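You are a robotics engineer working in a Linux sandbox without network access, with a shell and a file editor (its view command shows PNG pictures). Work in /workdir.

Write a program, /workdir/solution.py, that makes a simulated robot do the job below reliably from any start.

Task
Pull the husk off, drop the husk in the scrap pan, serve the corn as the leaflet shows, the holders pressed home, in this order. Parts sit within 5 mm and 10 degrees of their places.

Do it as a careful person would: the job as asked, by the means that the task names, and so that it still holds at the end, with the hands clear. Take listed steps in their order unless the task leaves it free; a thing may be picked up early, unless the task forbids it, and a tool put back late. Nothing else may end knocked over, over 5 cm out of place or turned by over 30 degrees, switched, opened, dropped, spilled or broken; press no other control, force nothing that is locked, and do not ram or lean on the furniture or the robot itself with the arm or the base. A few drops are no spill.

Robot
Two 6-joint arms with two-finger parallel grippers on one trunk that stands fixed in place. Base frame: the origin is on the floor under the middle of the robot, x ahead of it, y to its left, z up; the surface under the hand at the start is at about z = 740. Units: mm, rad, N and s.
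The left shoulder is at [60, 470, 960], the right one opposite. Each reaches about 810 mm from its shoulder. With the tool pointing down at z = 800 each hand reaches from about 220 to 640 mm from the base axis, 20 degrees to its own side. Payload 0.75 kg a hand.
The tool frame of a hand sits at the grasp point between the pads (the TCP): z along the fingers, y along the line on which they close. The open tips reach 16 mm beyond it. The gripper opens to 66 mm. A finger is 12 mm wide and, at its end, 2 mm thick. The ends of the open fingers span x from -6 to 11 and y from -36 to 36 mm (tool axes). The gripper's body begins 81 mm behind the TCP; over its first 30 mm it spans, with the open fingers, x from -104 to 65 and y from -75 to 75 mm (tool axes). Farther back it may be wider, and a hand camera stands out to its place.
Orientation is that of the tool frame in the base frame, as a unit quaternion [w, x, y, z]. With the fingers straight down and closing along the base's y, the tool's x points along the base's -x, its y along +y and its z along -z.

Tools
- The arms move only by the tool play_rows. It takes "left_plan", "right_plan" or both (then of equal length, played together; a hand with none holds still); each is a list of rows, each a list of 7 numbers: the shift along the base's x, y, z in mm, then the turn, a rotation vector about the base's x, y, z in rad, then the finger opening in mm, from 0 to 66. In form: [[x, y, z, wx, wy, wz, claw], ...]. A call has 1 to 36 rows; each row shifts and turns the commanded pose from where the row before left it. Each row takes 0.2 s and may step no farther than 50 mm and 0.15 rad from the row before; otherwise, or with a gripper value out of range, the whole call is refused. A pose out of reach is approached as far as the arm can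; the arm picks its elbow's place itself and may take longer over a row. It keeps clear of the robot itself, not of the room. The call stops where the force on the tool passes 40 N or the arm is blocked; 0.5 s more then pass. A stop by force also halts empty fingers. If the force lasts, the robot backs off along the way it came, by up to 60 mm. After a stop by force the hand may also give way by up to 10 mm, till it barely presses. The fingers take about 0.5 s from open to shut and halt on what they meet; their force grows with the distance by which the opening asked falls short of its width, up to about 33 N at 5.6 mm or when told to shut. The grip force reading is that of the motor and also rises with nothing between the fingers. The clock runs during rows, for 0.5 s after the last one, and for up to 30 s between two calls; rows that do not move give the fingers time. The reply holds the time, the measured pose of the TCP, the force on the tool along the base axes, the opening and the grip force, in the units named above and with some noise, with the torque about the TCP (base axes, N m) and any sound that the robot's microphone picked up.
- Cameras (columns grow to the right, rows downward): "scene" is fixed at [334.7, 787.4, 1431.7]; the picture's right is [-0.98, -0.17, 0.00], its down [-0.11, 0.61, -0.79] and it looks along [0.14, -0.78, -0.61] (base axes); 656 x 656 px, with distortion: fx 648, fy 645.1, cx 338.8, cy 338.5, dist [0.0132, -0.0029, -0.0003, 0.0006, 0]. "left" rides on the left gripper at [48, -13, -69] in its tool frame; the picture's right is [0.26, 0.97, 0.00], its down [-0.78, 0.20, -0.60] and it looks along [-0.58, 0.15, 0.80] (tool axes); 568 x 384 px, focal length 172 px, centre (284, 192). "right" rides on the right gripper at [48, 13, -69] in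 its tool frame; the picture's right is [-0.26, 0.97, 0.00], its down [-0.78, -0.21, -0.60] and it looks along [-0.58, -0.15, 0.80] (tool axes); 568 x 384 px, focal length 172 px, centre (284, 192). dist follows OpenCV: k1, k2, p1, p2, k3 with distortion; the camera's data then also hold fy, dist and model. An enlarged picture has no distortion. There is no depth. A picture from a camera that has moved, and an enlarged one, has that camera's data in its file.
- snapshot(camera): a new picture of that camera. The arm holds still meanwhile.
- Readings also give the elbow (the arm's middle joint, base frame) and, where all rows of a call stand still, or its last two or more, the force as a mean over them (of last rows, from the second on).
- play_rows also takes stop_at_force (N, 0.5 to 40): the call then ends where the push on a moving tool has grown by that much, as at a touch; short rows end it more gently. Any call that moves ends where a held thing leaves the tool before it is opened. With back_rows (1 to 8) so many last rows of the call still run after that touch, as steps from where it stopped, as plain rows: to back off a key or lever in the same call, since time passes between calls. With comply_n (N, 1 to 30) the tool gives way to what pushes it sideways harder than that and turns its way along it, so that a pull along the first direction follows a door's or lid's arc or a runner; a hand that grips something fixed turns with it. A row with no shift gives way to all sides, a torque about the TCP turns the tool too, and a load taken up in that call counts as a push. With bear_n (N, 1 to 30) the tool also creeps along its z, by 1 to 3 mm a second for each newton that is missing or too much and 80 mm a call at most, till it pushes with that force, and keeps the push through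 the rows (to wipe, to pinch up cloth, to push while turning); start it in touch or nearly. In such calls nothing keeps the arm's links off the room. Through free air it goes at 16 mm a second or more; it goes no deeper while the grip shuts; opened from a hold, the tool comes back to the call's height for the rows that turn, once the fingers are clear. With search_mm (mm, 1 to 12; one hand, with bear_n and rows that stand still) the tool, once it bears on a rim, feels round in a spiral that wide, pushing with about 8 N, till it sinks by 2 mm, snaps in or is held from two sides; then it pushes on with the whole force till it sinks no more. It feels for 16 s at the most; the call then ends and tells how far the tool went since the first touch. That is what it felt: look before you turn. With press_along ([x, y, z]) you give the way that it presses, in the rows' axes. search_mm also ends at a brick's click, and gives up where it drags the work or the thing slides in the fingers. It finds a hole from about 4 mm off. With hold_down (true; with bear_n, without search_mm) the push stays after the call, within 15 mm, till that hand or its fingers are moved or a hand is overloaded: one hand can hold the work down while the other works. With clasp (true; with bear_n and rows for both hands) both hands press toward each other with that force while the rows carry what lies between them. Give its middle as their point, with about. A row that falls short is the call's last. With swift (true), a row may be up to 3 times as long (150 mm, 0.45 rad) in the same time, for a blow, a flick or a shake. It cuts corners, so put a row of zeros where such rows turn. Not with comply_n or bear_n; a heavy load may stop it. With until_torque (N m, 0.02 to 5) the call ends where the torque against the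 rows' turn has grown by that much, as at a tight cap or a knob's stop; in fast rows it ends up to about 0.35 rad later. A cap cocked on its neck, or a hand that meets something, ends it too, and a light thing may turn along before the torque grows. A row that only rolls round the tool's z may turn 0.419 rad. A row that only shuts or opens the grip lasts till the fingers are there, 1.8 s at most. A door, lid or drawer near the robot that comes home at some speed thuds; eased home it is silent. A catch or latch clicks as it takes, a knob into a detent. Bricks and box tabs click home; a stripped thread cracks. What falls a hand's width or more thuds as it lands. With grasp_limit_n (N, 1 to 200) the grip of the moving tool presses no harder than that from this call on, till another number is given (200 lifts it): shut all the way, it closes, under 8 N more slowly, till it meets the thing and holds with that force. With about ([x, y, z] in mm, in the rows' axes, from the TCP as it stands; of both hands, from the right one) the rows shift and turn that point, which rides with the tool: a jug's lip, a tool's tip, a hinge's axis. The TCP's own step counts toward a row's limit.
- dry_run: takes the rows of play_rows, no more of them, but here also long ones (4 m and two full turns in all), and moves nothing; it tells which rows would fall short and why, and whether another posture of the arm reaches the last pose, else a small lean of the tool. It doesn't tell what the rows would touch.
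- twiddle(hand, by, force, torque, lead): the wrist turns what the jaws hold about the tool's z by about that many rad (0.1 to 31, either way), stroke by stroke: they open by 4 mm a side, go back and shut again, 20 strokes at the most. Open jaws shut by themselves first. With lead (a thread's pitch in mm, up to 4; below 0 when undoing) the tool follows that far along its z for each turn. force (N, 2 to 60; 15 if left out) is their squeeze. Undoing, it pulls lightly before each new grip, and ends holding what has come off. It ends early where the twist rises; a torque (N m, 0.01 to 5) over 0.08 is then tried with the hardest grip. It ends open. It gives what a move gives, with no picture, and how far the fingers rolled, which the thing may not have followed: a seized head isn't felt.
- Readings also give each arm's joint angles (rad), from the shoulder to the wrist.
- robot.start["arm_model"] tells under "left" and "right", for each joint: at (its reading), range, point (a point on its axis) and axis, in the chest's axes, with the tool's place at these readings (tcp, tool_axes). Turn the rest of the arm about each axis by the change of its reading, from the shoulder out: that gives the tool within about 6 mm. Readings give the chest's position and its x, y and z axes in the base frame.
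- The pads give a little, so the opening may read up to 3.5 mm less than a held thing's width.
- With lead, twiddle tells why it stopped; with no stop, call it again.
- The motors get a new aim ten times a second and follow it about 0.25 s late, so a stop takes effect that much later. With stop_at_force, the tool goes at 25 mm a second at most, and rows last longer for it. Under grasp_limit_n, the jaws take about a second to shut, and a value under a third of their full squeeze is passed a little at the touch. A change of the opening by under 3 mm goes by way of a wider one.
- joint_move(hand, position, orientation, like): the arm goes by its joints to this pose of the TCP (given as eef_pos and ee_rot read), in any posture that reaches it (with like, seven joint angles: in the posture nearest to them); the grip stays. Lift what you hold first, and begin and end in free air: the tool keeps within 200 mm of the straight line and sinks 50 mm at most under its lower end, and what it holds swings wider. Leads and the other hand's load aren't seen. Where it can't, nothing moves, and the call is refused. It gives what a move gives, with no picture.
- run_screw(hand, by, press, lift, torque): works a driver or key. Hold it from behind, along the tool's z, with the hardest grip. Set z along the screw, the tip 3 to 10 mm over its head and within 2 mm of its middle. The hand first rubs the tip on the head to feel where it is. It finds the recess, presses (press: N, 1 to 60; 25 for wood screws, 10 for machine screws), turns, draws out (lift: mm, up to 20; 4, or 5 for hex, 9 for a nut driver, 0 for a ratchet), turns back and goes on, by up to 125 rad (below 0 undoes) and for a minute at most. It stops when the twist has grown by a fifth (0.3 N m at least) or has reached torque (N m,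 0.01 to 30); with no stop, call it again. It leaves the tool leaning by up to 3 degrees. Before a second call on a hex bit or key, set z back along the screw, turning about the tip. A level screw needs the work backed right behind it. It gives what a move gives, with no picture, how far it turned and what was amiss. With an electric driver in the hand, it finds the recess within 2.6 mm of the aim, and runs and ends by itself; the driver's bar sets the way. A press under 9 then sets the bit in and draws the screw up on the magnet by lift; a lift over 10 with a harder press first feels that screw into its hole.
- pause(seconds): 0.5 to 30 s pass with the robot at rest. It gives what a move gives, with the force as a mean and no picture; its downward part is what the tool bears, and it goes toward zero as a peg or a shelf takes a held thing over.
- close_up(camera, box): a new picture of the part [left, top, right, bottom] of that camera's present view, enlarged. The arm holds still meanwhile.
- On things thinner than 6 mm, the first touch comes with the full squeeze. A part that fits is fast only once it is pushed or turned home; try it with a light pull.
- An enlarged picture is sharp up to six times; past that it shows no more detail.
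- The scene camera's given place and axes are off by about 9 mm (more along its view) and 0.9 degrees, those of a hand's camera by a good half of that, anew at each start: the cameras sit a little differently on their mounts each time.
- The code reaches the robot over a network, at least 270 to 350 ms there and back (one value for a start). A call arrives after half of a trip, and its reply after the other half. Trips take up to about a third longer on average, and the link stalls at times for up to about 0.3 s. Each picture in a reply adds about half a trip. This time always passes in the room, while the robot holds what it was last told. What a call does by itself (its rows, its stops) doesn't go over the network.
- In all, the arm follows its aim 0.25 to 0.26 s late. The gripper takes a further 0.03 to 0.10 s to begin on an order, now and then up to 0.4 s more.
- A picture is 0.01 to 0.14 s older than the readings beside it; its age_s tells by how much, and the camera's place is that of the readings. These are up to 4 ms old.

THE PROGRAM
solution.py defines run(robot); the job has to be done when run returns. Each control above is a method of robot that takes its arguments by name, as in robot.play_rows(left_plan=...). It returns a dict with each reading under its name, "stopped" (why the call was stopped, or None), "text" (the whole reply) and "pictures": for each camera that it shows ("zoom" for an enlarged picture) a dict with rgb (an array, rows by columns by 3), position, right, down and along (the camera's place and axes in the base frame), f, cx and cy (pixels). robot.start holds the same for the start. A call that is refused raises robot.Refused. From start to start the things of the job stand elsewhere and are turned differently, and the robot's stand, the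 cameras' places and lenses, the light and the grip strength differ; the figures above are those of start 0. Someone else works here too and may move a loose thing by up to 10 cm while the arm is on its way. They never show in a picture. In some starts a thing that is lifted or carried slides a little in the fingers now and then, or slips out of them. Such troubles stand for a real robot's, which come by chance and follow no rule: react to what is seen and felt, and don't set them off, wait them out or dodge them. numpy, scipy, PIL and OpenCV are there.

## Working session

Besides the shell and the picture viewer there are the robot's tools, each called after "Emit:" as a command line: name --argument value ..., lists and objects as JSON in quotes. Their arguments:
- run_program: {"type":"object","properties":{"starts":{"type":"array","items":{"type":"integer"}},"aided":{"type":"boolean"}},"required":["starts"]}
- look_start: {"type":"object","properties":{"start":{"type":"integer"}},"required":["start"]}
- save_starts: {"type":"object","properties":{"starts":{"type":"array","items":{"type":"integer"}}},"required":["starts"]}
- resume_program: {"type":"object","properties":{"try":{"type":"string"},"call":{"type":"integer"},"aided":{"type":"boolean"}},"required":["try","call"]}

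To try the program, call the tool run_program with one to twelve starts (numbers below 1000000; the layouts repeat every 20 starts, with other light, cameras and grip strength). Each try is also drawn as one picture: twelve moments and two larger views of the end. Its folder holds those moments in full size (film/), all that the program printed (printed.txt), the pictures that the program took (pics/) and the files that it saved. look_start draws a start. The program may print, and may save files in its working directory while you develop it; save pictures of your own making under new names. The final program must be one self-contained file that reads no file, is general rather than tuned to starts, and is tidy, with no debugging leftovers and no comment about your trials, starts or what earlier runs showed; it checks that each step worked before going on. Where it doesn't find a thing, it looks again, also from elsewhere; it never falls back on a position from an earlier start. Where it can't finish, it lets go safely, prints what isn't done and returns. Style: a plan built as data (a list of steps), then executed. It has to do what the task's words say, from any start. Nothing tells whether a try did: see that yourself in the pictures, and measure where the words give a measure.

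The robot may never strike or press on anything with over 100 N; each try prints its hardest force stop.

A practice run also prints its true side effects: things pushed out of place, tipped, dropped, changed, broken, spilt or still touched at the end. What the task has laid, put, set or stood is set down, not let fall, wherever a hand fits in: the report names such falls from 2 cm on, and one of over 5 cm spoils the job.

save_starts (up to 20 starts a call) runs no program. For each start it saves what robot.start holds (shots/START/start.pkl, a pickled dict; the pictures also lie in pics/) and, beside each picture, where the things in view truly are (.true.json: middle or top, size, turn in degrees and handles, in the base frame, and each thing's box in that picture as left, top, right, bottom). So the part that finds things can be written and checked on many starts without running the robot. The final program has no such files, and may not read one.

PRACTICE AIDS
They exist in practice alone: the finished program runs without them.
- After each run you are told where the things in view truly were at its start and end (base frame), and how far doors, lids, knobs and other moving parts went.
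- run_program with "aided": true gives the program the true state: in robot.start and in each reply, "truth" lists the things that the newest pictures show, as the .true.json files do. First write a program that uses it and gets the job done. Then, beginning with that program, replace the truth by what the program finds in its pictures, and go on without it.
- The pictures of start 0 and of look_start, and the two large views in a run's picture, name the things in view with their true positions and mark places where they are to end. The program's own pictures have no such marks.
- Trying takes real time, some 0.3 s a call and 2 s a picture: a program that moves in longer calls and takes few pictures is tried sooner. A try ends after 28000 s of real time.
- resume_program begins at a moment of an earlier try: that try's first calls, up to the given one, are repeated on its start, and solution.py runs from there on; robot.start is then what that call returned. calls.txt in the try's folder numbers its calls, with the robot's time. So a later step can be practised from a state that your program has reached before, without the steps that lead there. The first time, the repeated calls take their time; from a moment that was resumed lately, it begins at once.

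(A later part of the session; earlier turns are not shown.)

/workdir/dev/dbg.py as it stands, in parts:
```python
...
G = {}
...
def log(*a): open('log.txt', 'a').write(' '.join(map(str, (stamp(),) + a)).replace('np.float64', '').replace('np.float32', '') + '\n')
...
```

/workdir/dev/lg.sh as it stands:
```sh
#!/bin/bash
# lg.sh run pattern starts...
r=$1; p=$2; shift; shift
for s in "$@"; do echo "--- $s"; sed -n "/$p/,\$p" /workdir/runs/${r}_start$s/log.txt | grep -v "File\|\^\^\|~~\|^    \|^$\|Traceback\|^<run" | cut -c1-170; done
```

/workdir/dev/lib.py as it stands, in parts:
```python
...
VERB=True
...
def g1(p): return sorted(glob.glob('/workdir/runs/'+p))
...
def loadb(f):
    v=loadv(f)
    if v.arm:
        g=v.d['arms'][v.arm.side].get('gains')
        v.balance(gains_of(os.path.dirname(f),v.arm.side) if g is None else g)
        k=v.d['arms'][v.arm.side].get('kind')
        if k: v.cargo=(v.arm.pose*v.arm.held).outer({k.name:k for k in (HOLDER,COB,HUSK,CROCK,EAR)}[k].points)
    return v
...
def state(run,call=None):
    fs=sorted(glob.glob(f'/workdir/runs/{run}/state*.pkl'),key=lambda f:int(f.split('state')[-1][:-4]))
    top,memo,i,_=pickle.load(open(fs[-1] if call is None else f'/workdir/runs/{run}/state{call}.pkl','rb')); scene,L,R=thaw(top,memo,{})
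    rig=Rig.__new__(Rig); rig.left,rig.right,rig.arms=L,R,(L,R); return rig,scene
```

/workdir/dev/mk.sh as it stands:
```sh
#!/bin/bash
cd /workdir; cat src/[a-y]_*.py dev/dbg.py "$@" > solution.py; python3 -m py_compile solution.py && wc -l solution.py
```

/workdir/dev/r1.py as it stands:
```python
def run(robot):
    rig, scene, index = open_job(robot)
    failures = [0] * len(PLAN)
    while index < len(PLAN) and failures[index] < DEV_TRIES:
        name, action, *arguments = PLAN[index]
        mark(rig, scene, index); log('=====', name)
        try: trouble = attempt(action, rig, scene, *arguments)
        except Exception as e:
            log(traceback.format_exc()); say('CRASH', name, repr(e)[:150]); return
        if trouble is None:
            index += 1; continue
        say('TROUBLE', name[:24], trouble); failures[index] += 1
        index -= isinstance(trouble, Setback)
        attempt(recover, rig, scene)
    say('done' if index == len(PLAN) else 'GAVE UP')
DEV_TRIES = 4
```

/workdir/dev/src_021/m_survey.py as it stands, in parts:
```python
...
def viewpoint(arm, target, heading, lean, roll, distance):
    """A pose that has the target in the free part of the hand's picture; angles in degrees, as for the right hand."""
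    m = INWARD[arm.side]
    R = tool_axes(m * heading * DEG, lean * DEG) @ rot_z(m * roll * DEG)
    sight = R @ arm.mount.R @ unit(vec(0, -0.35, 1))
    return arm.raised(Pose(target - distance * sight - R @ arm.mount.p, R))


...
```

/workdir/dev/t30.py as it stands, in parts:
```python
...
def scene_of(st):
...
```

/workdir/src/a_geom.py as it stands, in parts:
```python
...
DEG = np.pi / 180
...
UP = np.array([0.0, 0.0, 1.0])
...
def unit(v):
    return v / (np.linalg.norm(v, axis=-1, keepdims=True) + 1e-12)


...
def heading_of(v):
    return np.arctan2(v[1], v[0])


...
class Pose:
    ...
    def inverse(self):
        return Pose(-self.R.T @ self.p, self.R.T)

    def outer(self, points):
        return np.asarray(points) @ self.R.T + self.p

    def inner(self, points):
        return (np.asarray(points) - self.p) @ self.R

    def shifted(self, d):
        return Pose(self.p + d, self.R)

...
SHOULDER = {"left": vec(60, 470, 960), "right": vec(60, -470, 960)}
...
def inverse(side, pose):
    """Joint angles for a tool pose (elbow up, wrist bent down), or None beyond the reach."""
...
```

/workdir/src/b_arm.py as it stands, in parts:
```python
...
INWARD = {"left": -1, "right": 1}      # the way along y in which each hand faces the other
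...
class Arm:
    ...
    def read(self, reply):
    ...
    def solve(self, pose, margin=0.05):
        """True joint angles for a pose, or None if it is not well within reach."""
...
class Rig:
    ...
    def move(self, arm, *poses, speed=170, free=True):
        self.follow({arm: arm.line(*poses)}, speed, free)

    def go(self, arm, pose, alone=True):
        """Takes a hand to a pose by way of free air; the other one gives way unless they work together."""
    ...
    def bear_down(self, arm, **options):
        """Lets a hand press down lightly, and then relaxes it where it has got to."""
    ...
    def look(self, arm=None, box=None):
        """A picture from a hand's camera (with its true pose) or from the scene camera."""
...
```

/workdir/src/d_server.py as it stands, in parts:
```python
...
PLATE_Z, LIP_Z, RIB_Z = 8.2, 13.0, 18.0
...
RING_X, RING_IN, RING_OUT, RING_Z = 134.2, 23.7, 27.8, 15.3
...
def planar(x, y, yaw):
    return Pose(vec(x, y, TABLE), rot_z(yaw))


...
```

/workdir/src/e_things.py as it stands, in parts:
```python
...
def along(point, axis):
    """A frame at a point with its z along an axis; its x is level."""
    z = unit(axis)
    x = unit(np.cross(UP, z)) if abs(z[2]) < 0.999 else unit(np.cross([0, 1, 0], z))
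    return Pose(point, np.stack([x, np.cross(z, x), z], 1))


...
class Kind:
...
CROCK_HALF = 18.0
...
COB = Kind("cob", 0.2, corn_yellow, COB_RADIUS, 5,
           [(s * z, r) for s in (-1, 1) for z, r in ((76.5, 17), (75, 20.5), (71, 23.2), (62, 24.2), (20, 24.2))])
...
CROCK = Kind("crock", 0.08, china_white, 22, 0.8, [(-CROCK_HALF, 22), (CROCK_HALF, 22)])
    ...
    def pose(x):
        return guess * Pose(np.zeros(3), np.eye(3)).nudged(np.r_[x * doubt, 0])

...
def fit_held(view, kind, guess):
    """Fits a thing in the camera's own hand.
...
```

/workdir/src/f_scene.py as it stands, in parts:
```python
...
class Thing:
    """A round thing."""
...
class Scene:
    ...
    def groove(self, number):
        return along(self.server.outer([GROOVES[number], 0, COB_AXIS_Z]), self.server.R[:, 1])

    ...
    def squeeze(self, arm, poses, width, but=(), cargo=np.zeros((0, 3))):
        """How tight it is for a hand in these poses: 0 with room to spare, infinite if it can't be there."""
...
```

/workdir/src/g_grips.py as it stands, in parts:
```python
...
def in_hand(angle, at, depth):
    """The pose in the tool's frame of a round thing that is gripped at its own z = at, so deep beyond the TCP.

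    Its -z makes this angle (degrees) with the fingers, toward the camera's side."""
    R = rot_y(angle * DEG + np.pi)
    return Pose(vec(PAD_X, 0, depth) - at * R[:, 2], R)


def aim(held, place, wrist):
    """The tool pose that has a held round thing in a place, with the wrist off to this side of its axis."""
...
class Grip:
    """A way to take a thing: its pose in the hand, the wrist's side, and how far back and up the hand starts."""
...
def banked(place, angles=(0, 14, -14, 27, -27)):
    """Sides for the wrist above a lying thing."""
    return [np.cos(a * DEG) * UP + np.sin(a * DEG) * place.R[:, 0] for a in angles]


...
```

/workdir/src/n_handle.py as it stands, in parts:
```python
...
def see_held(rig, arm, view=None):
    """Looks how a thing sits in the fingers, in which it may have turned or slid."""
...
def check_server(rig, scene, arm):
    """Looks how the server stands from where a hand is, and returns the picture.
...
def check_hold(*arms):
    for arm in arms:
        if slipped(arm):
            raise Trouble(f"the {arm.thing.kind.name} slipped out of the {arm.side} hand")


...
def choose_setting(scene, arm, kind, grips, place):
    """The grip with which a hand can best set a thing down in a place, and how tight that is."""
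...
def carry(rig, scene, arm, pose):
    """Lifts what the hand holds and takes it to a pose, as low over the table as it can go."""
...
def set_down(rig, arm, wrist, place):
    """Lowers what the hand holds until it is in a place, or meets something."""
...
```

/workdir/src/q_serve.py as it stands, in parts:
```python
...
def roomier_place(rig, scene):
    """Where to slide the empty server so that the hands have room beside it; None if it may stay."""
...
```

```bash
cd /workdir/dev; cat ../src/a_geom.py | sed -n 1,160p; cat > t75.py <<'EOF'
exec(open('lib.py').read())
rig,sc=state('029_start68',342); arm=rig.left
print(sc.server.p, heading_of(sc.server.R[:,0])/DEG, sc.groove(3).p, [ (t.kind.name,t.pose.p.round()) for t in sc.things if t.kind is COB], arm.offset/DEG, rig.right.offset/DEG)
for arm in rig.arms:
  for ang in (62,55,48,35,20):
    held=in_hand(ang,0,8.5); o=''
    for way in (1,-1):
      place=along(sc.groove(3).p, way*np.sign(held.R[0,2])*INWARD[arm.side]*sc.server.R[:,1])
      for w in banked(place,(0,8,-8,16,-16)):
        g=Grip(held,w); poses=[g.pose(place).shifted(u*UP) for u in (1.5,20,45)]
        qs=[inverse(arm.side,p) for p in poses]
        o+=' %s%s'%(''.join('x' if arm.solve(p) is None else '.' for p in poses), '%.0f'%sc.squeeze(arm,poses,54))
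      o+=' |'
    print(arm.side,ang,o)
arm=rig.left; held=in_hand(62,0,8.5); place=along(sc.groove(3).p, np.sign(held.R[0,2])*INWARD[arm.side]*sc.server.R[:,1])
for w in banked(place,(0,8,-8,16,-16)):
    p=Grip(held,w).pose(place).shifted(45*UP); print(p.p,p.R[:,2],inverse('left',p))
EOF
python3 t75.py
```

```text
import copy
import itertools

import cv2
import numpy as np
from scipy.optimize import least_squares, lsq_linear
from scipy.spatial.transform import Rotation

DEG = np.pi / 180
TABLE = 740.0
UP = np.array([0.0, 0.0, 1.0])


class Trouble(Exception):
    """A step did not work out."""


class Setback(Trouble):
    """What the step before did has come undone."""


# ---------------------------------------------------------------- geometry

def vec(*values):
    return np.array(values, float)


def unit(v):
    return v / (np.linalg.norm(v, axis=-1, keepdims=True) + 1e-12)


def turn(w):
    return cv2.Rodrigues(np.asarray(w, float))[0]


def rot_y(a):
    c, s = np.cos(a), np.sin(a)
    return np.array([[c, 0, s], [0, 1, 0], [-s, 0, c]])


def rot_z(a):
    c, s = np.cos(a), np.sin(a)
    return np.array([[c, -s, 0], [s, c, 0], [0, 0, 1]])


def rotvec(R):
    return Rotation.from_matrix(R).as_rotvec()


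def level(heading):
    """The level unit vector with this heading."""
    return vec(np.cos(heading), np.sin(heading), 0)


def heading_of(v):
    return np.arctan2(v[1], v[0])


def wrap(a):
    return (a + np.pi) % (2 * np.pi) - np.pi


class Pose:
    """A rigid frame: origin p, axes in the columns of R."""

    def __init__(self, p, R):
        self.p, self.R = np.asarray(p, float), R

    def __mul__(self, other):
        return Pose(self.p + self.R @ other.p, self.R @ other.R)

    def inverse(self):
        return Pose(-self.R.T @ self.p, self.R.T)

    def outer(self, points):
        return np.asarray(points) @ self.R.T + self.p

    def inner(self, points):
        return (np.asarray(points) - self.p) @ self.R

    def shifted(self, d):
        return Pose(self.p + d, self.R)

    def nudged(self, x):
        """Shifted by x[:3] and turned about its own origin by x[3:6]."""
        return Pose(self.p + x[:3], turn(x[3:6]) @ self.R)

    def towards(self, other, t):
        return self.nudged(t * np.r_[other.p - self.p, rotvec(other.R @ self.R.T)])


def tool_axes(heading, lean, bank=0.0, camera_up=True):
    """Fingers lean from straight down toward a heading and are banked about that heading."""
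    R = rot_z(heading) @ turn([bank, 0, 0]) @ rot_y(-lean) @ np.diag([1.0, -1.0, -1.0])
    return R if camera_up else R @ rot_z(np.pi)


# ---------------------------------------------------------------- arm model

SHOULDER = {"left": vec(60, 470, 960), "right": vec(60, -470, 960)}
MIRROR = {"left": vec(-1, 1, 1, -1, 1, -1), "right": np.ones(6)}
UPPER_ARM, FOREARM, HAND = vec(59.55, 0, 300), 300.0, 199.7
JOINT_LOW = vec(-3.05, -1.81, 0.035, -3.05, -1.83, -3.05)
JOINT_HIGH = vec(3.05, 1.22, 3.10, 3.05, 2.19, 3.05)


def arm_frames(side, q):
    """Elbow, wrist and the frames along the arm at joint angles q."""
    q = q * MIRROR[side]
    waist = rot_z(q[0])
    elbow = SHOULDER[side] + waist @ rot_y(q[1]) @ UPPER_ARM
    forearm = waist @ rot_y(q[1] + q[2]) @ rot_z(q[3])
    wrist = elbow + forearm[:, 2] * FOREARM
    R = forearm @ rot_y(q[4]) @ rot_z(q[5])
    return waist, elbow, forearm, wrist, Pose(wrist + R[:, 2] * HAND, R)


def forward(side, q):
    return arm_frames(side, q)[-1]


def inverse(side, pose):
    """Joint angles for a tool pose (elbow up, wrist bent down), or None beyond the reach."""
    w = pose.p - pose.R[:, 2] * HAND - SHOULDER[side]
    d, upper = np.linalg.norm(w), np.linalg.norm(UPPER_ARM)
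    if not 100 < d < upper + FOREARM:
        return None
    crank = np.arctan2(UPPER_ARM[0], UPPER_ARM[2])
    first = np.arctan2(np.hypot(w[0], w[1]), w[2]) - np.arccos(
        (upper ** 2 + d ** 2 - FOREARM ** 2) / (2 * upper * d))
    bend = np.pi - np.arccos((upper ** 2 + FOREARM ** 2 - d ** 2) / (2 * upper * FOREARM))
    M = (rot_z(heading_of(w)) @ rot_y(first + bend)).T @ pose.R
    return MIRROR[side] * vec(heading_of(w), first - crank, bend + crank, np.arctan2(M[1, 2], M[0, 2]),
                              np.arccos(np.clip(M[2, 2], -1, 1)), np.arctan2(M[2, 1], -M[2, 0]))


def joint_torques(side, q, force=None, at=None, load=0.0):
    """Torques (N m) on the joints from a force at a point, or else from gravity with a load (kg) in the hand."""
    waist, elbow, forearm, wrist, tool = arm_frames(side, q)
    shoulder = SHOULDER[side]
    axes = np.array([UP, waist[:, 1], waist[:, 1], forearm[:, 2], forearm[:, 1], tool.R[:, 2]])
    pivots = np.array([shoulder, shoulder, elbow, wrist, wrist, wrist])
    if force is not None:
        pushes = [(force, at, 6)]
    else:
        masses = [(0.8, shoulder + 0.7 * (elbow - shoulder), 2), (0.75, elbow + 0.6 * (wrist - elbow), 3),
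                  (0.95, tool.outer([-8, 0, -115]), 6), (load, tool.p, 6)]
        pushes = [(-9.81 * mass * UP, point, joints) for mass, point, joints in masses]
    torques = sum((np.cross(point - pivots, f) * axes).sum(1) * (np.arange(6) < joints)
                  for f, point, joints in pushes)
    return torques * MIRROR[side] / 1000


def jacobian(side, q):
    """How the TCP moves with the joints, in mm per rad."""
    at = forward(side, q).p
    return 1000 * np.array([joint_torques(side, q, way, at) for way in np.eye(3)])
[441.31   6.79 740.  ] -8.903384884861355 [508.49  -3.73 770.5 ] [('cob', array([566., 254., 774.])), ('cob', array([315.,  27., 770.])), ('cob', array([379.,  17., 770.])), ('cob', array([442.,   7., 770.]))] [ 0.47  0.21 -0.37  0.12 -1.22 -0.19] [ 0.01 -0.07  0.26 -0.84 -0.32  3.07]
left 62  xx.inf ...inf xxxinf ...inf xxxinf | xxxinf xxxinf xxxinf xxxinf xxxinf |
left 55  ...49 ...inf xxxinf ...inf xxxinf | xxxinf xxxinf xxxinf xxxinf xxxinf |
left 48  ...inf ...inf xxxinf ...inf xxxinf | xxxinf xxxinf xxxinf xxxinf xxxinf |
left 35  ...inf ...inf xx.inf ...inf xxxinf | xxxinf xxxinf xxxinf xxxinf xxxinf |
left 20  xx.inf x..inf xx.inf ...inf xxxinf | xxxinf xxxinf xxxinf xxxinf xxxinf |
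right 62  ...34 ...51 ...inf xxxinf ...inf | xxxinf xxxinf xxxinf xxxinf xxxinf |
right 55  ...59 ...58 ...inf ...inf ...inf | xxxinf xxxinf xxxinf xxxinf xxxinf |
right 48  ...inf ...inf ...inf ...inf ...inf | xxxinf xxxinf xxxinf xxxinf xxxinf |
right 35  ...inf ...inf ...inf ...inf ...inf | xxxinf xxxinf xxxinf xxxinf xxxinf |
right 20  ...inf ...inf ...inf ...inf ...inf | xxxinf xxxinf xxxinf xxxinf xxxinf |
[509.48   2.57 821.74] [-0.07 -0.46 -0.88] [0.68 1.15 0.52 0.44 1.24 2.  ]
[508.62   2.7  821.68] [ 0.05 -0.48 -0.87] [0.7  1.   0.83 0.42 0.98 1.9 ]
[510.33   2.43 821.68] [-0.19 -0.44 -0.87] None
[507.78   2.83 821.5 ] [ 0.17 -0.5  -0.85] [0.72 0.91 1.03 0.4  0.75 1.84]
[511.17   2.3  821.5 ] [-0.31 -0.43 -0.85] None
```

```bash
cd /workdir/dev; cat > t76.py <<'EOF'
__name__='x'; exec(open('t30.py').read()); VERB=False
def setting(sc,arm,ang,n,mm=0):
    held=in_hand(ang,0,8.5); g=sc.groove(n); p=g.p+mm*unit((g.p-SHOULDER[arm.side])*[1,1,0])
    place=along(g.p, np.sign(held.R[0,2])*INWARD[arm.side]*sc.server.R[:,1])
    gs=[Grip(held,w) for w in banked(place,(0,8,-8))]
    gs=[x for x in gs if arm.solve(x.pose(place).shifted(p-g.p)) is not None]
    return choose_setting(sc,arm,COB,gs,place)[1] if gs else np.inf
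for st in range(20):
    sc=scene_of(st); home=sc.server
    goal=roomier_place(rig,sc); sc.server=goal or home
    sc.things=[Thing(COB,sc.groove(n)) for n in range(3)]
    o=f'{st} {home.p[:2].round()} {heading_of(home.R[:,0])/DEG:.0f} slide {home.inner(sc.server.p)[:2].round()} g4 {sc.groove(3).p[:2].round()}'
    for arm in rig.arms:
        o+=' '+arm.side
        for ang in (62,58,55,52):
            m=max([mm for mm in range(0,100,4) if setting(sc,arm,ang,3,mm)<np.inf],default=-1); o+=f' {m}({setting(sc,arm,ang,3):.0f})'
    print(o)
EOF
python3 t76.py
```

```text
0 [456. -31.] 3 slide [-12.  35.] g4 [510.   7.] left 16(53) 20(60) 28(65) 12(71) right 0(53) 4(67) 8(81) -1(inf)
1 [455.  10.] -4 slide [ 0. 10.] g4 [524.  15.] left 0(53) 4(67) 8(81) -1(inf) right -1(inf) 0(67) 4(81) -1(inf)
2 [433.   5.] 2 slide [0. 0.] g4 [501.   7.] left 20(53) 28(60) 32(65) 16(71) right 8(53) 12(67) 16(81) 0(121)
3 [455.  18.] -10 slide [0. 0.] g4 [522.   6.] left -1(inf) -1(inf) -1(inf) -1(inf) right 8(53) 12(67) 20(65) 8(117)
4 [441. -19.] 8 slide [ 0. 25.] g4 [505.  15.] left 32(53) 40(60) 44(65) 32(71) right -1(inf) -1(inf) -1(inf) -1(inf)
5 [441.  15.] 9 slide [ 0. 15.] g4 [506.  40.] left 48(53) 56(60) 60(65) 48(71) right -1(inf) -1(inf) -1(inf) -1(inf)
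6 [438.   8.] 5 slide [0. 0.] g4 [506.  14.] left 24(53) 32(60) 36(65) 24(71) right -1(inf) 0(67) 4(81) -1(inf)
7 [451.  12.] 15 slide [0. 0.] g4 [517.  30.] left 40(53) 48(60) 52(65) 44(71) right -1(inf) -1(inf) -1(inf) -1(inf)
8 [440.   9.] -9 slide [-0. 10.] g4 [509.   8.] left 0(53) 4(67) 8(81) -1(inf) right 12(53) 20(60) 28(65) 16(101)
9 [460.  -1.] -5 slide [-12.  25.] g4 [518.  19.] left 4(53) 12(67) 12(81) -1(inf) right -1(inf) 4(67) 8(81) -1(inf)
10 [439.   8.] 7 slide [-0. 10.] g4 [505.  26.] left 36(53) 44(60) 48(65) 36(71) right -1(inf) -1(inf) -1(inf) -1(inf)
11 [448. -32.] 2 slide [-12.  35.] g4 [503.   5.] left 20(53) 24(60) 28(65) 16(71) right 8(53) 12(67) 16(81) 0(101)
12 [455.  15.] 4 slide [-0. 10.] g4 [522.  30.] left 20(53) 28(60) 32(65) 16(71) right -1(inf) -1(inf) -1(inf) -1(inf)
13 [447. -18.] -2 slide [-12.  35.] g4 [504.  15.] left 20(53) 24(60) 28(65) 12(71) right 4(53) 12(67) 16(81) 0(117)
14 [448. -14.] -1 slide [-12.  20.] g4 [504.   5.] left 12(53) 20(60) 24(65) 8(71) right 8(53) 16(67) 20(65) 4(121)
15 [462. -30.] -4 slide [-12.  35.] g4 [520.   1.] left -1(inf) 0(67) 4(81) -1(inf) right 4(53) 12(67) 16(81) -1(inf)
16 [445.  13.] -1 slide [0. 0.] g4 [513.  12.] left 12(53) 16(67) 20(65) 4(71) right 0(53) 4(67) 8(81) -1(inf)
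17 [449. -27.] 3 slide [-0. 35.] g4 [515.  12.] left 16(53) 20(60) 24(65) 12(71) right -1(inf) -1(inf) 0(81) -1(inf)
18 [454. -13.] -3 slide [-12.  35.] g4 [512.  19.] left 12(53) 20(67) 20(65) 4(71) right -1(inf) 4(67) 8(81) -1(inf)
19 [442. -17.] -6 slide [ 0. 30.] g4 [513.   6.] left 0(53) 4(67) 8(81) -1(inf) right 8(53) 16(60) 20(65) 8(117)
```

```bash
cd /workdir; dev/lg.sh 029 "set the butter" 73 | grep -v "down " | head -60; ls runs/029_start73/ | tail -40
```

```text
--- 73
[770s #449] ===== set the butter crock in the ring
[770s #449] crock by left [0, None]
[774s #452] search crock v104 [(0.22), (0.22), (0.24), (0.52), (0.24), (0.13), (0.06), (0.02), (0.02), (0.02), (0.08), (0.02), (0.03), (0.02)]
[774s #453] confirm crock 0.57 [ 360.  -375.4  770.1] [-0.  0.  1.]
[781s #455] see crock v106 [(0.5), (0.08), (0.13)] [-1.3 -0.2  0.2]
[788s #459] shut right crock 42.7 [ 1.8 -0.2 -0. ]
[788s #459] aside [314. 178. 770.] [0. 0. 1.]
[824s #476] see crock v107 [(0.48), (0.48), (0.13)] [-3.   3.   0.1]
[833s #481] shut left crock 42.5 [ 0.3 -0.3 -0.4]
[846s #484] server v108 0.56 61 [-1.  -0.5  1.5  0.  -0.1  0.6]
[846s #485] held crock v109 0.92 [ 0.6 -0.3 -1.3] 35.0
[864s #496] bear {} [581.7  16.3 789.1] [-6.6  7.9  3.8]
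[866s #497] relaxed [582.5  14.6 789.8] [ 4.7 -6.9 -2.3]
[884s #498] bear {'search_mm': 5} [583.5  13.8 788.7] [ 6.9 -4.2  6.7]
[885s #499] relaxed [584.4  13.2 789.2] [ 5.2 -5.5 -2.5]
[885s #499] crock height 8.3
[885s #499] TROUBLE set the butter crock in  the crock does not go into the ring
[888s #501] ===== set the butter crock in the ring
[888s #501] crock by left [0, None]
[891s #503] server v110 0.57 61 [-0.3 -0.   1.6  0.  -0.1 -0. ]
[891s #504] held crock v111 0.91 [-0.1  0.   0.1] 35.0
[909s #515] bear {} [580.1  17.9 788.5] [-14.6  16.    8.4]
[910s #516] relaxed [582.3  18.  788.8] [ 6.1 -6.5 -1.3]
[929s #517] bear {'search_mm': 5} [589.5  14.6 789. ] [ 4.1 -3.7  5.8]
[930s #518] relaxed [590.1  13.6 790.3] [ 4.3 -4.4 -2.1]
[930s #518] crock height 9.3
[930s #518] TROUBLE set the butter crock in  the crock does not go into the ring
[933s #520] ===== set the butter crock in the ring
[933s #520] crock by left [0, None]
[936s #522] server v112 0.59 63 [-0.4  0.7  1.9  0.  -0.1 -0.1]
[936s #523] held crock v113 0.92 [-0.1  0.   0. ] 35.0
[954s #534] bear {} [581.7  15.6 789.4] [-2.   2.1  4.4]
[955s #535] relaxed [582.5  14.1 790.3] [ 5.7 -6.4 -2. ]
[974s #536] bear {'search_mm': 5} [582.2  14.6 788.6] [-0.3  3.1  9.1]
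[975s #537] relaxed [582.8  13.9 789.1] [ 6.4 -6.  -2.4]
[975s #537] crock height 8.1
[975s #537] TROUBLE set the butter crock in  the crock does not go into the ring
[978s #539] ===== set the butter crock in the ring
[978s #539] crock by left [0, None]
[981s #541] server v114 0.56 59 [-0.7  0.   1.7  0.  -0.1  0.1]
[981s #542] held crock v115 0.91 [-0.1 -0.   0. ] 35.0
[999s #553] bear {} [580.2  17.7 788.8] [-5.3  5.5  3.2]
[1000s #554] relaxed [580.8  17.  789.4] [-2.3  1.9  0.8]
[1019s #555] bear {'search_mm': 5} [584.   15.3 788.7] [-1.9  4.1  8.2]
[1020s #556] relaxed [584.9  14.1 789.8] [ 5.4 -4.7 -2.1]
[1020s #556] crock height 8.7
[1020s #556] TROUBLE set the butter crock in  the crock does not go into the ring
[1023s #558] GAVE UP
v096_right_line_up.pkl
v096_right_line_up.png
v097_left_depth.pkl
v097_left_depth.png
v098_right_depth.pkl
v098_right_depth.png
v099_left_check_server.pkl
v099_left_check_server.png
v100_left_see.pkl
v100_left_see.png
v101_left_see_stuck.pkl
v101_left_see_stuck.png
v102_left_see_stuck.pkl
v102_left_see_stuck.png
v103_right_candidates.pkl
v103_right_candidates.png
v104_right_candidates.pkl
v104_right_candidates.png
v105_right_confirm.pkl
v105_right_confirm.png
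v106_right_see.pkl
v106_right_see.png
v107_left_see.pkl
v107_left_see.png
v108_left_check_server.pkl
v108_left_check_server.png
v109_left_see_held.pkl
v109_left_see_held.png
v110_left_check_server.pkl
v110_left_check_server.png
v111_left_see_held.pkl
v111_left_see_held.png
v112_left_check_server.pkl
v112_left_check_server.png
v113_left_see_held.pkl
v113_left_see_held.png
v114_left_check_server.pkl
v114_left_check_server.png
v115_left_see_held.pkl
v115_left_see_held.png
```

```bash
cd /workdir/dev; cat > t77.py <<'EOF'
exec(open('lib.py').read()); VERB=False
import re
for run in g1('02[6789]_start*'):
    fs=sorted(glob.glob(run+'/v*.png'))
    for i,f in enumerate(fs):
        if not f.endswith('see_held.png'): continue
        v=loadb(f)
        if v.d['arms'][v.arm.side]['kind']!='crock' or not v.truth: continue
        T={t['name']:t for t in v.truth}
        cr=[t for n,t in T.items() if 'crock' in n]; s=T.get('corn server')
        if not cr or not s: print(f,'no truth',list(T)); continue
        fit=fit_held(v,CROCK,v.arm.pose*v.arm.held)
        ring=v.server.outer([RING_X,0,PLATE_Z+CROCK_HALF]); tr=planar(*s['centre'][:2],(s['yaw']+90)*DEG).outer([RING_X,0,PLATE_Z+CROCK_HALF])
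        ec=fit.pose.p-cr[0]['centre']; er=ring-tr
        print(f.split('runs/')[1][:22],'crock err',ec.round(1),'ring err',er.round(1),'diff',(ec-er).round(1),'ring',tr.round(),{k:v_ for k,v_ in cr[0].items() if k not in('name','centre','box')} if '73' in run else '')
EOF
python3 t77.py; cd ..; dev/lg.sh 029 "set the butter" 73 | grep "down " | head -24;  sed -n '/set the butter/,$p' runs/029_start76/log.txt | grep -v "File\|\^\^\|~~\|^    \|^$\|Traceback\|^<run" | grep -v "] down" | cut -c1-150
```

```text
026_start40/v111_right crock err [0.  2.3 1.8] ring err [-0.9  2.5  0. ] diff [ 1.  -0.2  1.8] ring [572.   8. 766.] 
026_start40/v113_right crock err [4.2 5.2 3.8] ring err [-0.3  2.4  0. ] diff [4.5 2.7 3.8] ring [572.   8. 766.] 
026_start40/v115_right crock err [3.7 5.5 2.9] ring err [-0.3  2.4  0. ] diff [4.  3.1 2.9] ring [572.   8. 766.] 
026_start40/v117_right crock err [3.9 5.8 4.2] ring err [-0.3  2.5  0. ] diff [4.2 3.3 4.2] ring [572.   8. 766.] 
026_start47/v136_left_ crock err [2.3 0.4 1.5] ring err [ 1.5 -1.2  0. ] diff [0.8 1.6 1.5] ring [581.  47. 766.] 
026_start47/v138_left_ crock err [ 3.2 -4.9  2. ] ring err [ 1.2 -1.3  0. ] diff [ 2.  -3.6  2. ] ring [581.  47. 766.] 
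026_start47/v140_left_ crock err [ 3.2 -5.7  2. ] ring err [ 1.3 -1.8  0. ] diff [ 1.9 -3.9  2. ] ring [581.  47. 766.] 
026_start47/v142_left_ crock err [ 0.1 -4.6  0.7] ring err [ 1.3 -1.8  0. ] diff [-1.1 -2.9  0.7] ring [581.  47. 766.] 
026_start51/v104_right crock err [-2.5 -4.   1.4] ring err [-3.4 -3.6  0. ] diff [ 0.9 -0.5  1.4] ring [565.   2. 766.] 
026_start51/v106_right crock err [ 2.9 -2.3  3.9] ring err [-2.  -4.3  0. ] diff [4.9 2.1 3.9] ring [565.   2. 766.] 
026_start51/v108_right crock err [ 2.1 -0.8  4.9] ring err [-2.6 -4.3  0. ] diff [4.6 3.5 4.9] ring [565.   2. 766.] 
026_start51/v110_right crock err [ 2.2 -1.1  4.5] ring err [-2.4 -4.5  0. ] diff [4.6 3.4 4.5] ring [565.   2. 766.] 
027_start64/v112_right crock err [-2.8 -0.2  2.5] ring err [-6.5  2.2  0. ] diff [ 3.7 -2.5  2.5] ring [568.  21. 766.] 
027_start64/v114_right crock err [-3.  -0.2  2.2] ring err [-4.8  1.7  0. ] diff [ 1.7 -1.9  2.2] ring [568.  21. 766.] 
027_start64/v116_right crock err [-3.3 -0.2  2.9] ring err [-4.8  1.7  0. ] diff [ 1.4 -1.9  2.9] ring [568.  21. 766.] 
027_start64/v118_right crock err [-3.6 -0.3  2.6] ring err [-4.8  1.7  0. ] diff [ 1.2 -2.   2.6] ring [568.  21. 766.] 
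027_start64/v120_right crock err [-3.4  0.5  2.3] ring err [-5.4  2.   0. ] diff [ 2.  -1.5  2.3] ring [568.  21. 766.] 
027_start64/v122_right crock err [-3.7 -0.3  2.5] ring err [-5.8  3.   0. ] diff [ 2.1 -3.3  2.5] ring [568.  21. 766.] 
027_start64/v124_right crock err [-3.1  0.3  3. ] ring err [-5.9  1.7  0. ] diff [ 2.8 -1.4  3. ] ring [568.  21. 766.] 
027_start65/v118_left_ crock err [-1.1  1.2  1.8] ring err [-1.8 -3.3  0. ] diff [0.7 4.5 1.8] ring [570.  52. 766.] 
027_start65/v120_left_ crock err [-1.1  1.2  2.2] ring err [-1.8 -3.3  0. ] diff [0.7 4.5 2.2] ring [570.  52. 766.] 
027_start65/v122_left_ crock err [-0.9  1.2  2.4] ring err [-1.1 -6.8  0. ] diff [0.2 8.  2.4] ring [570.  52. 766.] 
027_start65/v124_left_ crock err [-1.1  1.7  2.5] ring err [-1.1 -6.8  0. ] diff [-0.1  8.5  2.5] ring [570.  52. 766.] 
027_start65/v126_left_ crock err [-0.8  1.8  2.2] ring err [-1.1 -6.8  0. ] diff [0.3 8.6 2.2] ring [570.  52. 766.] 
027_start65/v128_left_ crock err [-0.7  1.5  2.2] ring err [-1.1 -6.8  0. ] diff [0.4 8.3 2.2] ring [570.  52. 766.] 
027_start65/v130_left_ crock err [-1.   1.8  1.6] ring err [-1.1 -6.8  0. ] diff [0.  8.6 1.6] ring [570.  52. 766.] 
027_start67/v109_left_ crock err [0.8 1.6 0.2] ring err [0.2 0.6 0. ] diff [0.6 1.  0.2] ring [581.  47. 766.] 
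027_start67/v111_left_ crock err [ 0.4  1.3 -0.1] ring err [-0.2  0.6  0. ] diff [ 0.6  0.7 -0.1] ring [581.  47. 766.] 
027_start67/v113_left_ crock err [ 1.4  1.6 -0.1] ring err [-0.2  0.9  0. ] diff [ 1.5  0.8 -0.1] ring [581.  47. 766.] 
027_start67/v115_left_ crock err [1.  1.1 0.1] ring err [-0.1  0.7  0. ] diff [1.1 0.3 0.1] ring [581.  47. 766.] 
027_start67/v117_left_ crock err [ 0.9  1.7 -0.1] ring err [-0.2  1.   0. ] diff [ 1.1  0.6 -0.1] ring [581.  47. 766.] 
027_start67/v119_left_ crock err [1.3 1.9 0.4] ring err [-0.3  0.9  0. ] diff [1.6 1.  0.4] ring [581.  47. 766.] 
028_start61/v020_right crock err [-3.  -0.4  1.7] ring err [-5.2  0.4  0. ] diff [ 2.2 -0.8  1.7] ring [589.   1. 766.] 
028_start61/v026_right crock err [-3.  -1.4  1.4] ring err [-5.1  0.6  0. ] diff [ 2.1 -2.   1.4] ring [589.   1. 766.] 
028_start61/v032_right crock err [-3.  -0.5  1.6] ring err [-5.2  0.7  0. ] diff [ 2.2 -1.2  1.6] ring [589.   1. 766.] 
028_start64/v023_right crock err [-3.2  0.5  0.9] ring err [-3.9 -1.5  0. ] diff [0.7 2.  0.9] ring [567.  24. 766.] 
028_start64/v029_right crock err [-2.5  0.5  1.8] ring err [-4.8 -1.2  0. ] diff [2.4 1.8 1.8] ring [568.  24. 766.] 
028_start64/v035_right crock err [-2.7 -0.2  2.3] ring err [-3.9 -1.4  0. ] diff [1.2 1.2 2.3] ring [566.  23. 766.] 
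028_start64/v041_right crock err [-3.1 -0.2  2.1] ring err [-4.  -0.2  0. ] diff [1.  0.  2.1] ring [565.  19. 766.] 
028_start64/v047_right crock err [-2.2  0.1  1.5] ring err [-4.8  0.1  0. ] diff [ 2.6 -0.   1.5] ring [566.  19. 766.] 
028_start67/v021_left_ crock err [0.6 0.1 0.5] ring err [-0.5 -0.7  0. ] diff [1.  0.8 0.5] ring [581.  47. 766.] 
028_start67/v027_left_ crock err [1.4 0.3 0.7] ring err [-0.8 -1.1  0. ] diff [2.2 1.4 0.7] ring [582.  47. 766.] 
028_start67/v033_left_ crock err [ 0.4 -0.   0.3] ring err [-0.7 -1.1  0. ] diff [1.1 1.1 0.3] ring [582.  47. 766.] 
028_start67/v039_left_ crock err [0.7 0.9 0.9] ring err [-1.2  0.   0. ] diff [1.9 0.9 0.9] ring [580.  48. 766.] 
028_start67/v045_left_ crock err [0.3 0.6 0.8] ring err [-1.2  0.7  0. ] diff [ 1.5 -0.1  0.8] ring [579.  48. 766.] 
029_start66/v103_right crock err [-1.4  2.1  3.6] ring err [-3.2  3.4  0. ] diff [ 1.8 -1.3  3.6] ring [572.  19. 766.] 
029_start70/v125_left_ crock err [-1.  -0.2  0.6] ring err [-1.4  0.2  0. ] diff [ 0.5 -0.4  0.6] ring [568.  38. 766.] 
029_start72/v106_left_ crock err [-3.6 -0.8  1.8] ring err [-3.7 -0.5  0. ] diff [ 0.1 -0.2  1.8] ring [585.  37. 766.] 
029_start73/v109_left_ crock err [-1.5 -0.6  2.5] ring err [-2.  -0.6  0. ] diff [0.5 0.  2.5] ring [587.  17. 766.] {'size': [44.0, 44.0, 36.0], 'yaw': 14.0, 'tilt': 2, 'foot_top_z': [806.0, 845.0]}
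029_start73/v111_left_ crock err [-1.5 -0.7  1.8] ring err [-2. -1.  0.] diff [0.4 0.4 1.8] ring [587.  17. 766.] {'size': [44.0, 44.0, 36.0], 'yaw': 14.0, 'tilt': 2, 'foot_top_z': [806.0, 844.0]}
029_start73/v113_left_ crock err [-1.7 -1.2  2.1] ring err [-1.8 -1.   0. ] diff [ 0.1 -0.3  2.1] ring [587.  17. 766.] {'size': [44.0, 44.0, 36.0], 'yaw': 14.0, 'tilt': 2, 'foot_top_z': [806.0, 844.0]}
029_start73/v115_left_ crock err [-1.3 -0.5  2.2] ring err [-2. -1.  0.] diff [0.7 0.5 2.2] ring [587.  17. 766.] {'size': [44.0, 44.0, 36.0], 'yaw': 13.0, 'tilt': 2, 'foot_top_z': [807.0, 845.0]}
029_start74/v108_right crock err [-9.7 -4.2  0. ] ring err [-9.7 -3.   0. ] diff [ 0.  -1.2  0. ] ring [569.   4. 766.] 
029_start76/v108_left_ crock err [2.5 3.7 1.4] ring err [1.5 4.6 0. ] diff [ 1.1 -0.9  1.4] ring [579.  11. 766.] 
029_start76/v110_left_ crock err [1.7 4.1 1.3] ring err [1.4 4.5 0. ] diff [ 0.3 -0.4  1.3] ring [579.  11. 766.] 
029_start77/v105_right crock err [-3.8 -3.3  2.2] ring err [-3.7 -3.9  0. ] diff [-0.1  0.6  2.2] ring [577.  13. 766.] 
029_start78/v118_left_ crock err [-1.5  5.4  1.3] ring err [-2.   3.7  0. ] diff [0.5 1.7 1.3] ring [588.  17. 766.] 
[803s #463] down 18.5 [ 2.3 -2.3 -4.5] [-2.5 -4.2  1.4]
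[804s #464] down 16 [ 0.5 -0.6 -3.3] [-2.6 -6.5  0.7]
[806s #465] down 14 [ 0.9 -0.7 -3.9] [-1.9 -5.3  0.1]
[807s #466] down 12 [ 1.  -0.8 -4.5] [-4.4 -6.2  1.6]
[808s #467] down 10 [ 0.3  0.  -3.3] [-2.8 -4.3  0.2]
[810s #468] down 8 [ 0.1  0.1 -3.1] [-1.3 -2.9  1.6]
[811s #469] down 6 [ 0.6  0.1 -2.6] [-3.2 -3.6  1.3]
[813s #470] down 4 [ 0.5  0.4 -1.7] [-1.4 -1.8  0.5]
[814s #471] down 2 [ 0.6  0.2 -1.9] [-1.3 -2.   0.1]
[814s #471] set down 2 [0.6 0.2 0.1] [-1.3 -2.   0.1]
[853s #488] down 18.5 [-0.7  1.2 -3.8] [-2.6  3.6  1. ]
[855s #489] down 16 [-0.9  1.1 -3. ] [-2.1  2.4  0.2]
[856s #490] down 14 [-1.2  0.7 -5.5] [-2.   2.2  0.2]
[857s #491] down 12 [-1.1  0.7 -5. ] [-3.7  5.4  1.6]
[859s #492] down 10 [-0.4  0.3 -3.8] [-1.9  2.6  4.5]
[860s #493] down 8 [-0.3  0.3 -1.8] [-5.9  6.2  5.2]
[862s #494] down 6 [-0.1  0.2  0.3] [-7.3  8.2  7. ]
[863s #495] down 4 [ 0.8 -0.1  2.7] [-16.2  16.4   7.4]
[863s #495] set down 4 [ 0.8 -0.1  6.7] [-16.2  16.4   7.4]
[898s #507] down 18.5 [ 0.1  1.1 -2.4] [-1.3  2.4  0.8]
[900s #508] down 16 [-0.  -0.2 -0.6] [-0.1  0.3  0.8]
[901s #509] down 14 [-0.3 -0.6 -0.6] [ 1.7 -1.3  0.7]
[902s #510] down 12 [-1.   0.  -2.9] [-0.3 -0.3  1. ]
[904s #511] down 10 [-0.9 -0.2 -1.7] [-0.6  1.1  0.5]
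[800s #453] ===== set the butter crock in the ring
[800s #453] crock by left [0, None]
[804s #456] search crock v103 [(0.09), (0.55), (0.2), (0.07), (0.05), (0.06), (0.07), (0.06), (0.02), (0.05), (0.03), (0.08), (0.02), (0.07)]
[804s #457] confirm crock 0.55 [ 377.  -383.5  770.1] [-0. -0.  1.]
[817s #460] see crock v105 [(0.59), (0.59), (0.24)] [-1.6 -0.5  0.4]
[827s #466] shut right crock 42.8 [-1.2  1.   1.4]
[827s #466] aside [ 362. -176.  794.] [0. 0. 1.]
[850s #478] set down 2 [-0.  -0.1 -0.4] [ 0.5 -0.8  2.3]
[869s #484] see crock v106 [(0.43), (0.44), (0.05)] [1.3 2.6 0.1]
[880s #490] shut left crock 42.8 [-1.9 -0.4 -1.8]
[892s #493] server v107 0.65 72 [-1.1  0.5  1.2 -0.  -0.  -0. ]
[892s #494] held crock v108 0.82 [ 2.  -0.3 -1.2] 36.0
[909s #504] set down 4 [ 1.5 -2.2  8.6] [ 1.8 -1.2  0.6]
[910s #505] bear {} [574.5  14.5 785.7] [-7.6  7.5  6.4]
[911s #506] relaxed [574.9  14.1 786.7] [-1.8  1.5  0.2]
[930s #507] bear {'search_mm': 5} [573.6  12.2 785.5] [ 4.9 -3.3  8.8]
[931s #508] relaxed [573.8  12.  785.8] [ 0.9 -0.9 -2. ]
[931s #508] crock height 7.1
[931s #508] TROUBLE set the butter crock in  the crock does not go into the ring
[935s #510] ===== set the butter crock in the ring
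[935s #510] crock by left [0, None]
[937s #512] server v109 0.65 71 [-0.5 -0.1  1.  -0.  -0.1  0. ]
[937s #513] held crock v110 0.76 [-1.5 -0.2  1.4] 36.0
[955s #523] set down 4 [ 1.  -1.9  7.5] [ 1.6 -0.7  0.1]
[956s #524] bear {} [574.3  13.6 787.7] [-11.3  11.9   9.5]
[957s #525] relaxed [574.4  13.7 787.8] [ 3.2 -3.9  0.9]
[957s #526] STOPPED play_rows stopped in row 3 (left hand): it sank and bears again, or is held from two sides; the commanded pose is now the measured
[963s #526] bear {'search_mm': 5} [573.1  13.9 781.7] [-2.1  1.1  1.2]
[964s #527] relaxed [573.1  13.8 781.6] [ 3.3 -5.5  2. ]
[964s #527] crock height 0.9
[968s #530] server v111 0.56 28 [-1.9 -0.5 -0.4  0.   0.  -0. ]
[968s #531] see crock v112 [(0.65)] [ 1.2 -0.7  0.2]
[968s #532] crock off 0.99 [ 1.3 -0.4  2.8]
[968s #532] ===== take the hands clear
[981s #534] done
```

```bash
cd /workdir; sed -n 1,60p src/d_server.py; cat > dev/r3.py <<'EOF'
DEV_TRIES = 2
def truth_note(rig, scene, arm, tag):
    v = rig.look(arm, tag='probe'); T = {t['name']: t for t in v_truth()}
    cr = [t for n, t in T.items() if 'crock' in n][0]; s = T['corn server']
    tr = planar(*s['centre'][:2], (s['yaw'] + 90) * DEG).outer([RING_X, 0, PLATE_Z + CROCK_HALF])
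    log('TRUTH', tag, 'true', np.array(cr['centre']) - tr, 'tilt', cr.get('tilt'), 'belief', (arm.pose * arm.held).p - scene.ring().p, 'q', arm.q * 10, arm.force)
    rig.look(rig.other(arm), tag='side')
def v_truth(): return G['truth']
def seat_crock(rig, scene, arm, wrist):
    def height():
        return (arm.pose * arm.held).p[2] - scene.ring().p[2]
    other = rig.other(arm)
    carry(rig, scene, arm, aim(arm.held, scene.ring(), wrist).shifted(60 * UP + 82 * wrist))
    check_server(rig, scene, arm)
    see_held(rig, arm)
    rig.go(other, viewpoint(other, scene.ring().p, 60, 40, 0, 230), alone=False)
    truth_note(rig, scene, arm, 'hover')
    rig.move(arm, aim(arm.held, scene.ring(), wrist).shifted(60 * UP), speed=80)
    truth_note(rig, scene, arm, 'over')
    set_down(rig, arm, wrist, scene.ring())
    truth_note(rig, scene, arm, 'down')
    if height() > 2.5:
        rig.bear_down(arm)
        truth_note(rig, scene, arm, 'bear')
    if height() > 3:
        rig.bear_down(arm, search_mm=5)
        truth_note(rig, scene, arm, 'search')
    check_hold(arm)
    log("crock height", round(height(), 1))
    return height() < 4
EOF
grep -n "def viewpoint" -A14 src/m_survey.py; dev/mk.sh dev/r1.py dev/r3.py
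```

```text
# ---------------------------------------------------------------- the server
# Its frame lies on the table under its middle; x points to the ring and y along the grooves.

GROOVES = -127.0 + 65 * np.arange(4)
GROOVE_TOP, GROOVE_FLOOR, GROOVE_END = 22.35, 10.8, 85.1      # half widths and half length
PLATE_Z, LIP_Z, RIB_Z = 8.2, 13.0, 18.0
PLATE_X, PLATE_Y, RIBS_END = 162.0, 91.7, 103.4
RING_X, RING_IN, RING_OUT, RING_Z = 134.2, 23.7, 27.8, 15.3


def server_edges():
    tops = np.r_[-PLATE_X, (GROOVES[:, None] + [-GROOVE_TOP, GROOVE_TOP]).ravel(), RIBS_END]
    at_lip = np.interp(LIP_Z, [PLATE_Z, RIB_Z], [GROOVE_FLOOR, GROOVE_TOP])
    edges = [segment((x, -83, RIB_Z), (x, 83, RIB_Z), 24) for x in tops]
    edges += [circle(vec(RING_X, 0, RING_Z), radius, 24) for radius in (RING_IN, RING_OUT)]
    for s in (-1, 1):
        end, side = s * GROOVE_END, s * PLATE_Y
        for x in GROOVES:
            edges += [segment((x + s * GROOVE_FLOOR, -81, PLATE_Z), (x + s * GROOVE_FLOOR, 81, PLATE_Z), 24),
                      segment((x - GROOVE_FLOOR, end, LIP_Z), (x + GROOVE_FLOOR, end, LIP_Z), 5)]
            edges += [segment((x + t * GROOVE_TOP, end, RIB_Z), (x + t * at_lip, end, LIP_Z), 2) for t in (-1, 1)]
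        edges += [segment((a + 1, end, RIB_Z), (b - 1, end, RIB_Z), 5) for a, b in tops.reshape(-1, 2)]
        edges += [segment((6 - PLATE_X, side, LIP_Z), (RIBS_END - 2, side, LIP_Z), 40),
                  segment((14 - PLATE_X, side, 0.5), (PLATE_X - 32, side, 0.5), 40),
                  segment((RIBS_END + 3, side, PLATE_Z), (PLATE_X - 32, side, PLATE_Z), 5),
                  segment((PLATE_X, s * 30, PLATE_Z), (PLATE_X, s * 60, PLATE_Z), 6)]
    return np.vstack(edges)


SERVER_EDGES = server_edges()


def server_height(x, y):
    off_groove = np.abs(x - GROOVES[np.clip(np.round((x - GROOVES[0]) / 65), 0, 3).astype(int)])
    plate = (np.abs(x) < PLATE_X) & (np.abs(y) < PLATE_Y)
    ribbed = plate & (x < RIBS_END)
    ribs = np.interp(off_groove, [GROOVE_FLOOR, GROOVE_TOP], [PLATE_Z, RIB_Z])
    height = np.where(ribbed, np.where(np.abs(y) < GROOVE_END, ribs, LIP_Z), plate * PLATE_Z)
    r = np.hypot(x - RING_X, y)
    return np.where((r > RING_IN) & (r < RING_OUT), RING_Z, height)


def server_feature(view, things):
    """The server's edges, less those that it, the fingers or these things (in its frame) hide; and their response."""
    def visible(eye):
        points = SERVER_EDGES[:, None, :3]
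        near, far = (points + unit(eye.p - points) * mm[:, None] for mm in (np.arange(1.5, 30, 1.5), np.arange(0, 100, 4)))
        clear = [near[..., 2] > server_height(near[..., 0], near[..., 1]) - 0.01] + [t.distance(far) > 2 for t in things]
        return SERVER_EDGES[np.hstack(clear).all(1)]

    return unhidden(view, visible), server_response


def blueness(c):
    return (c[..., 2] - c[..., 0]) / (c.sum(-1) + 0.3)


def server_response(profile):
8:def viewpoint(arm, target, heading, lean, roll, distance):
9-    """A pose that has the target in the free part of the hand's picture; angles in degrees, as for the right hand."""
10-    m = INWARD[arm.side]
11-    R = tool_axes(m * heading * DEG, lean * DEG) @ rot_z(m * roll * DEG)
12-    sight = R @ arm.mount.R @ unit(vec(0, -0.35, 1))
13-    return arm.raised(Pose(target - distance * sight - R @ arm.mount.p, R))
14-
15-
16-def first_sight(rig, arm, server):
17-    """Looks over the middle of the table until the server is seen."""
18-    spots = [vec(440, y, TABLE) for y in (0, -90, 90, 0)]
19-    for target, distance in zip(([server.p] if server else []) + spots, (300, 300, 330, 330, 380)):
20-        rig.go(arm, viewpoint(arm, target, 90, 35, 0, distance))
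21-        fit = seek_server(rig.look(arm))
22-        if fit:
2605 solution.py
```

Emit:
resume_program --try "029_start73" --call 501 --aided true

```text
start 73: the program ran to its end; ended at 929 s after 33 calls; force stops 1, the hardest at 40 N; side effects: none; picture: runs/030_start73/film.png
truly, at the start (base frame, mm): husk middle [330.0, 315.0, 778.0], turned -91.0 degrees; scrap pan inside top [504.0, -280.0, 744.0], turned 91.0 degrees; corn server middle [447.0, -18.0, 749.0], turned -92.0 degrees; trimmed cob middle [330.0, 248.0, 778.0], turned 91.0 degrees; trimmed cob middle [407.0, 257.0, 774.0], turned -95.0 degrees; trimmed cob middle [484.0, 257.0, 774.0], turned -95.0 degrees; trimmed cob middle [561.0, 257.0, 774.0], turned -96.0 degrees; butter crock middle [361.0, -374.0, 770.0], turned -90.0 degrees; corn holder middle [337.0, -171.0, 786.0], turned -90.0 degrees; corn holder middle [337.0, -217.0, 786.0], turned -90.0 degrees; corn holder middle [337.0, -263.0, 786.0], turned -90.0 degrees; corn holder middle [337.0, -309.0, 786.0], turned -90.0 degrees; corn holder middle [385.0, -171.0, 786.0], turned -90.0 degrees; corn holder middle [385.0, -217.0, 786.0], turned -90.0 degrees; corn holder middle [385.0, -263.0, 786.0], turned -90.0 degrees; corn holder middle [385.0, -309.0, 786.0], turned -90.0 degrees
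truly, at the end (base frame, mm): husk middle [500.0, -267.0, 771.0], turned 2.0 degrees; scrap pan inside top [504.0, -280.0, 744.0], turned 91.0 degrees; corn server middle [453.0, 29.0, 749.0], turned -95.0 degrees; trimmed cob middle [327.0, 37.0, 771.0], turned -5.0 degrees; trimmed cob middle [390.0, 32.0, 770.0], turned -5.0 degrees; trimmed cob middle [456.0, 28.0, 770.0], turned -119.0 degrees; trimmed cob middle [520.0, 23.0, 771.0], turned -6.0 degrees; butter crock middle [587.0, 17.0, 766.0], turned 13.0 degrees; corn holder middle [319.0, -48.0, 770.0], turned 175.0 degrees; corn holder middle [447.0, -57.0, 770.0], turned 174.0 degrees; corn holder middle [511.0, -62.0, 770.0], turned 174.0 degrees; corn holder middle [334.0, 122.0, 770.0], turned 176.0 degrees; corn holder middle [397.0, 116.0, 770.0], turned -12.0 degrees; corn holder middle [464.0, 112.0, 770.0], turned 176.0 degrees; corn holder middle [529.0, 107.0, 771.0], turned 175.0 degrees; serving leaflet middle [763.0, 13.0, 873.0], turned -84.0 degrees
from /workdir/runs/029_start73/state501.pkl 0.3
[923s #529] TROUBLE take the hands clear a move was cut short: stopped in row 5 (left hand): the force on the tool passed its limit at 40 N (the readings are from after the stop) (hand on the other arm); the commanded pose is now the measured one
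[927s #532] TROUBLE take the hands clear it found no way there; nothing moved
[929s #533] GAVE UP
```

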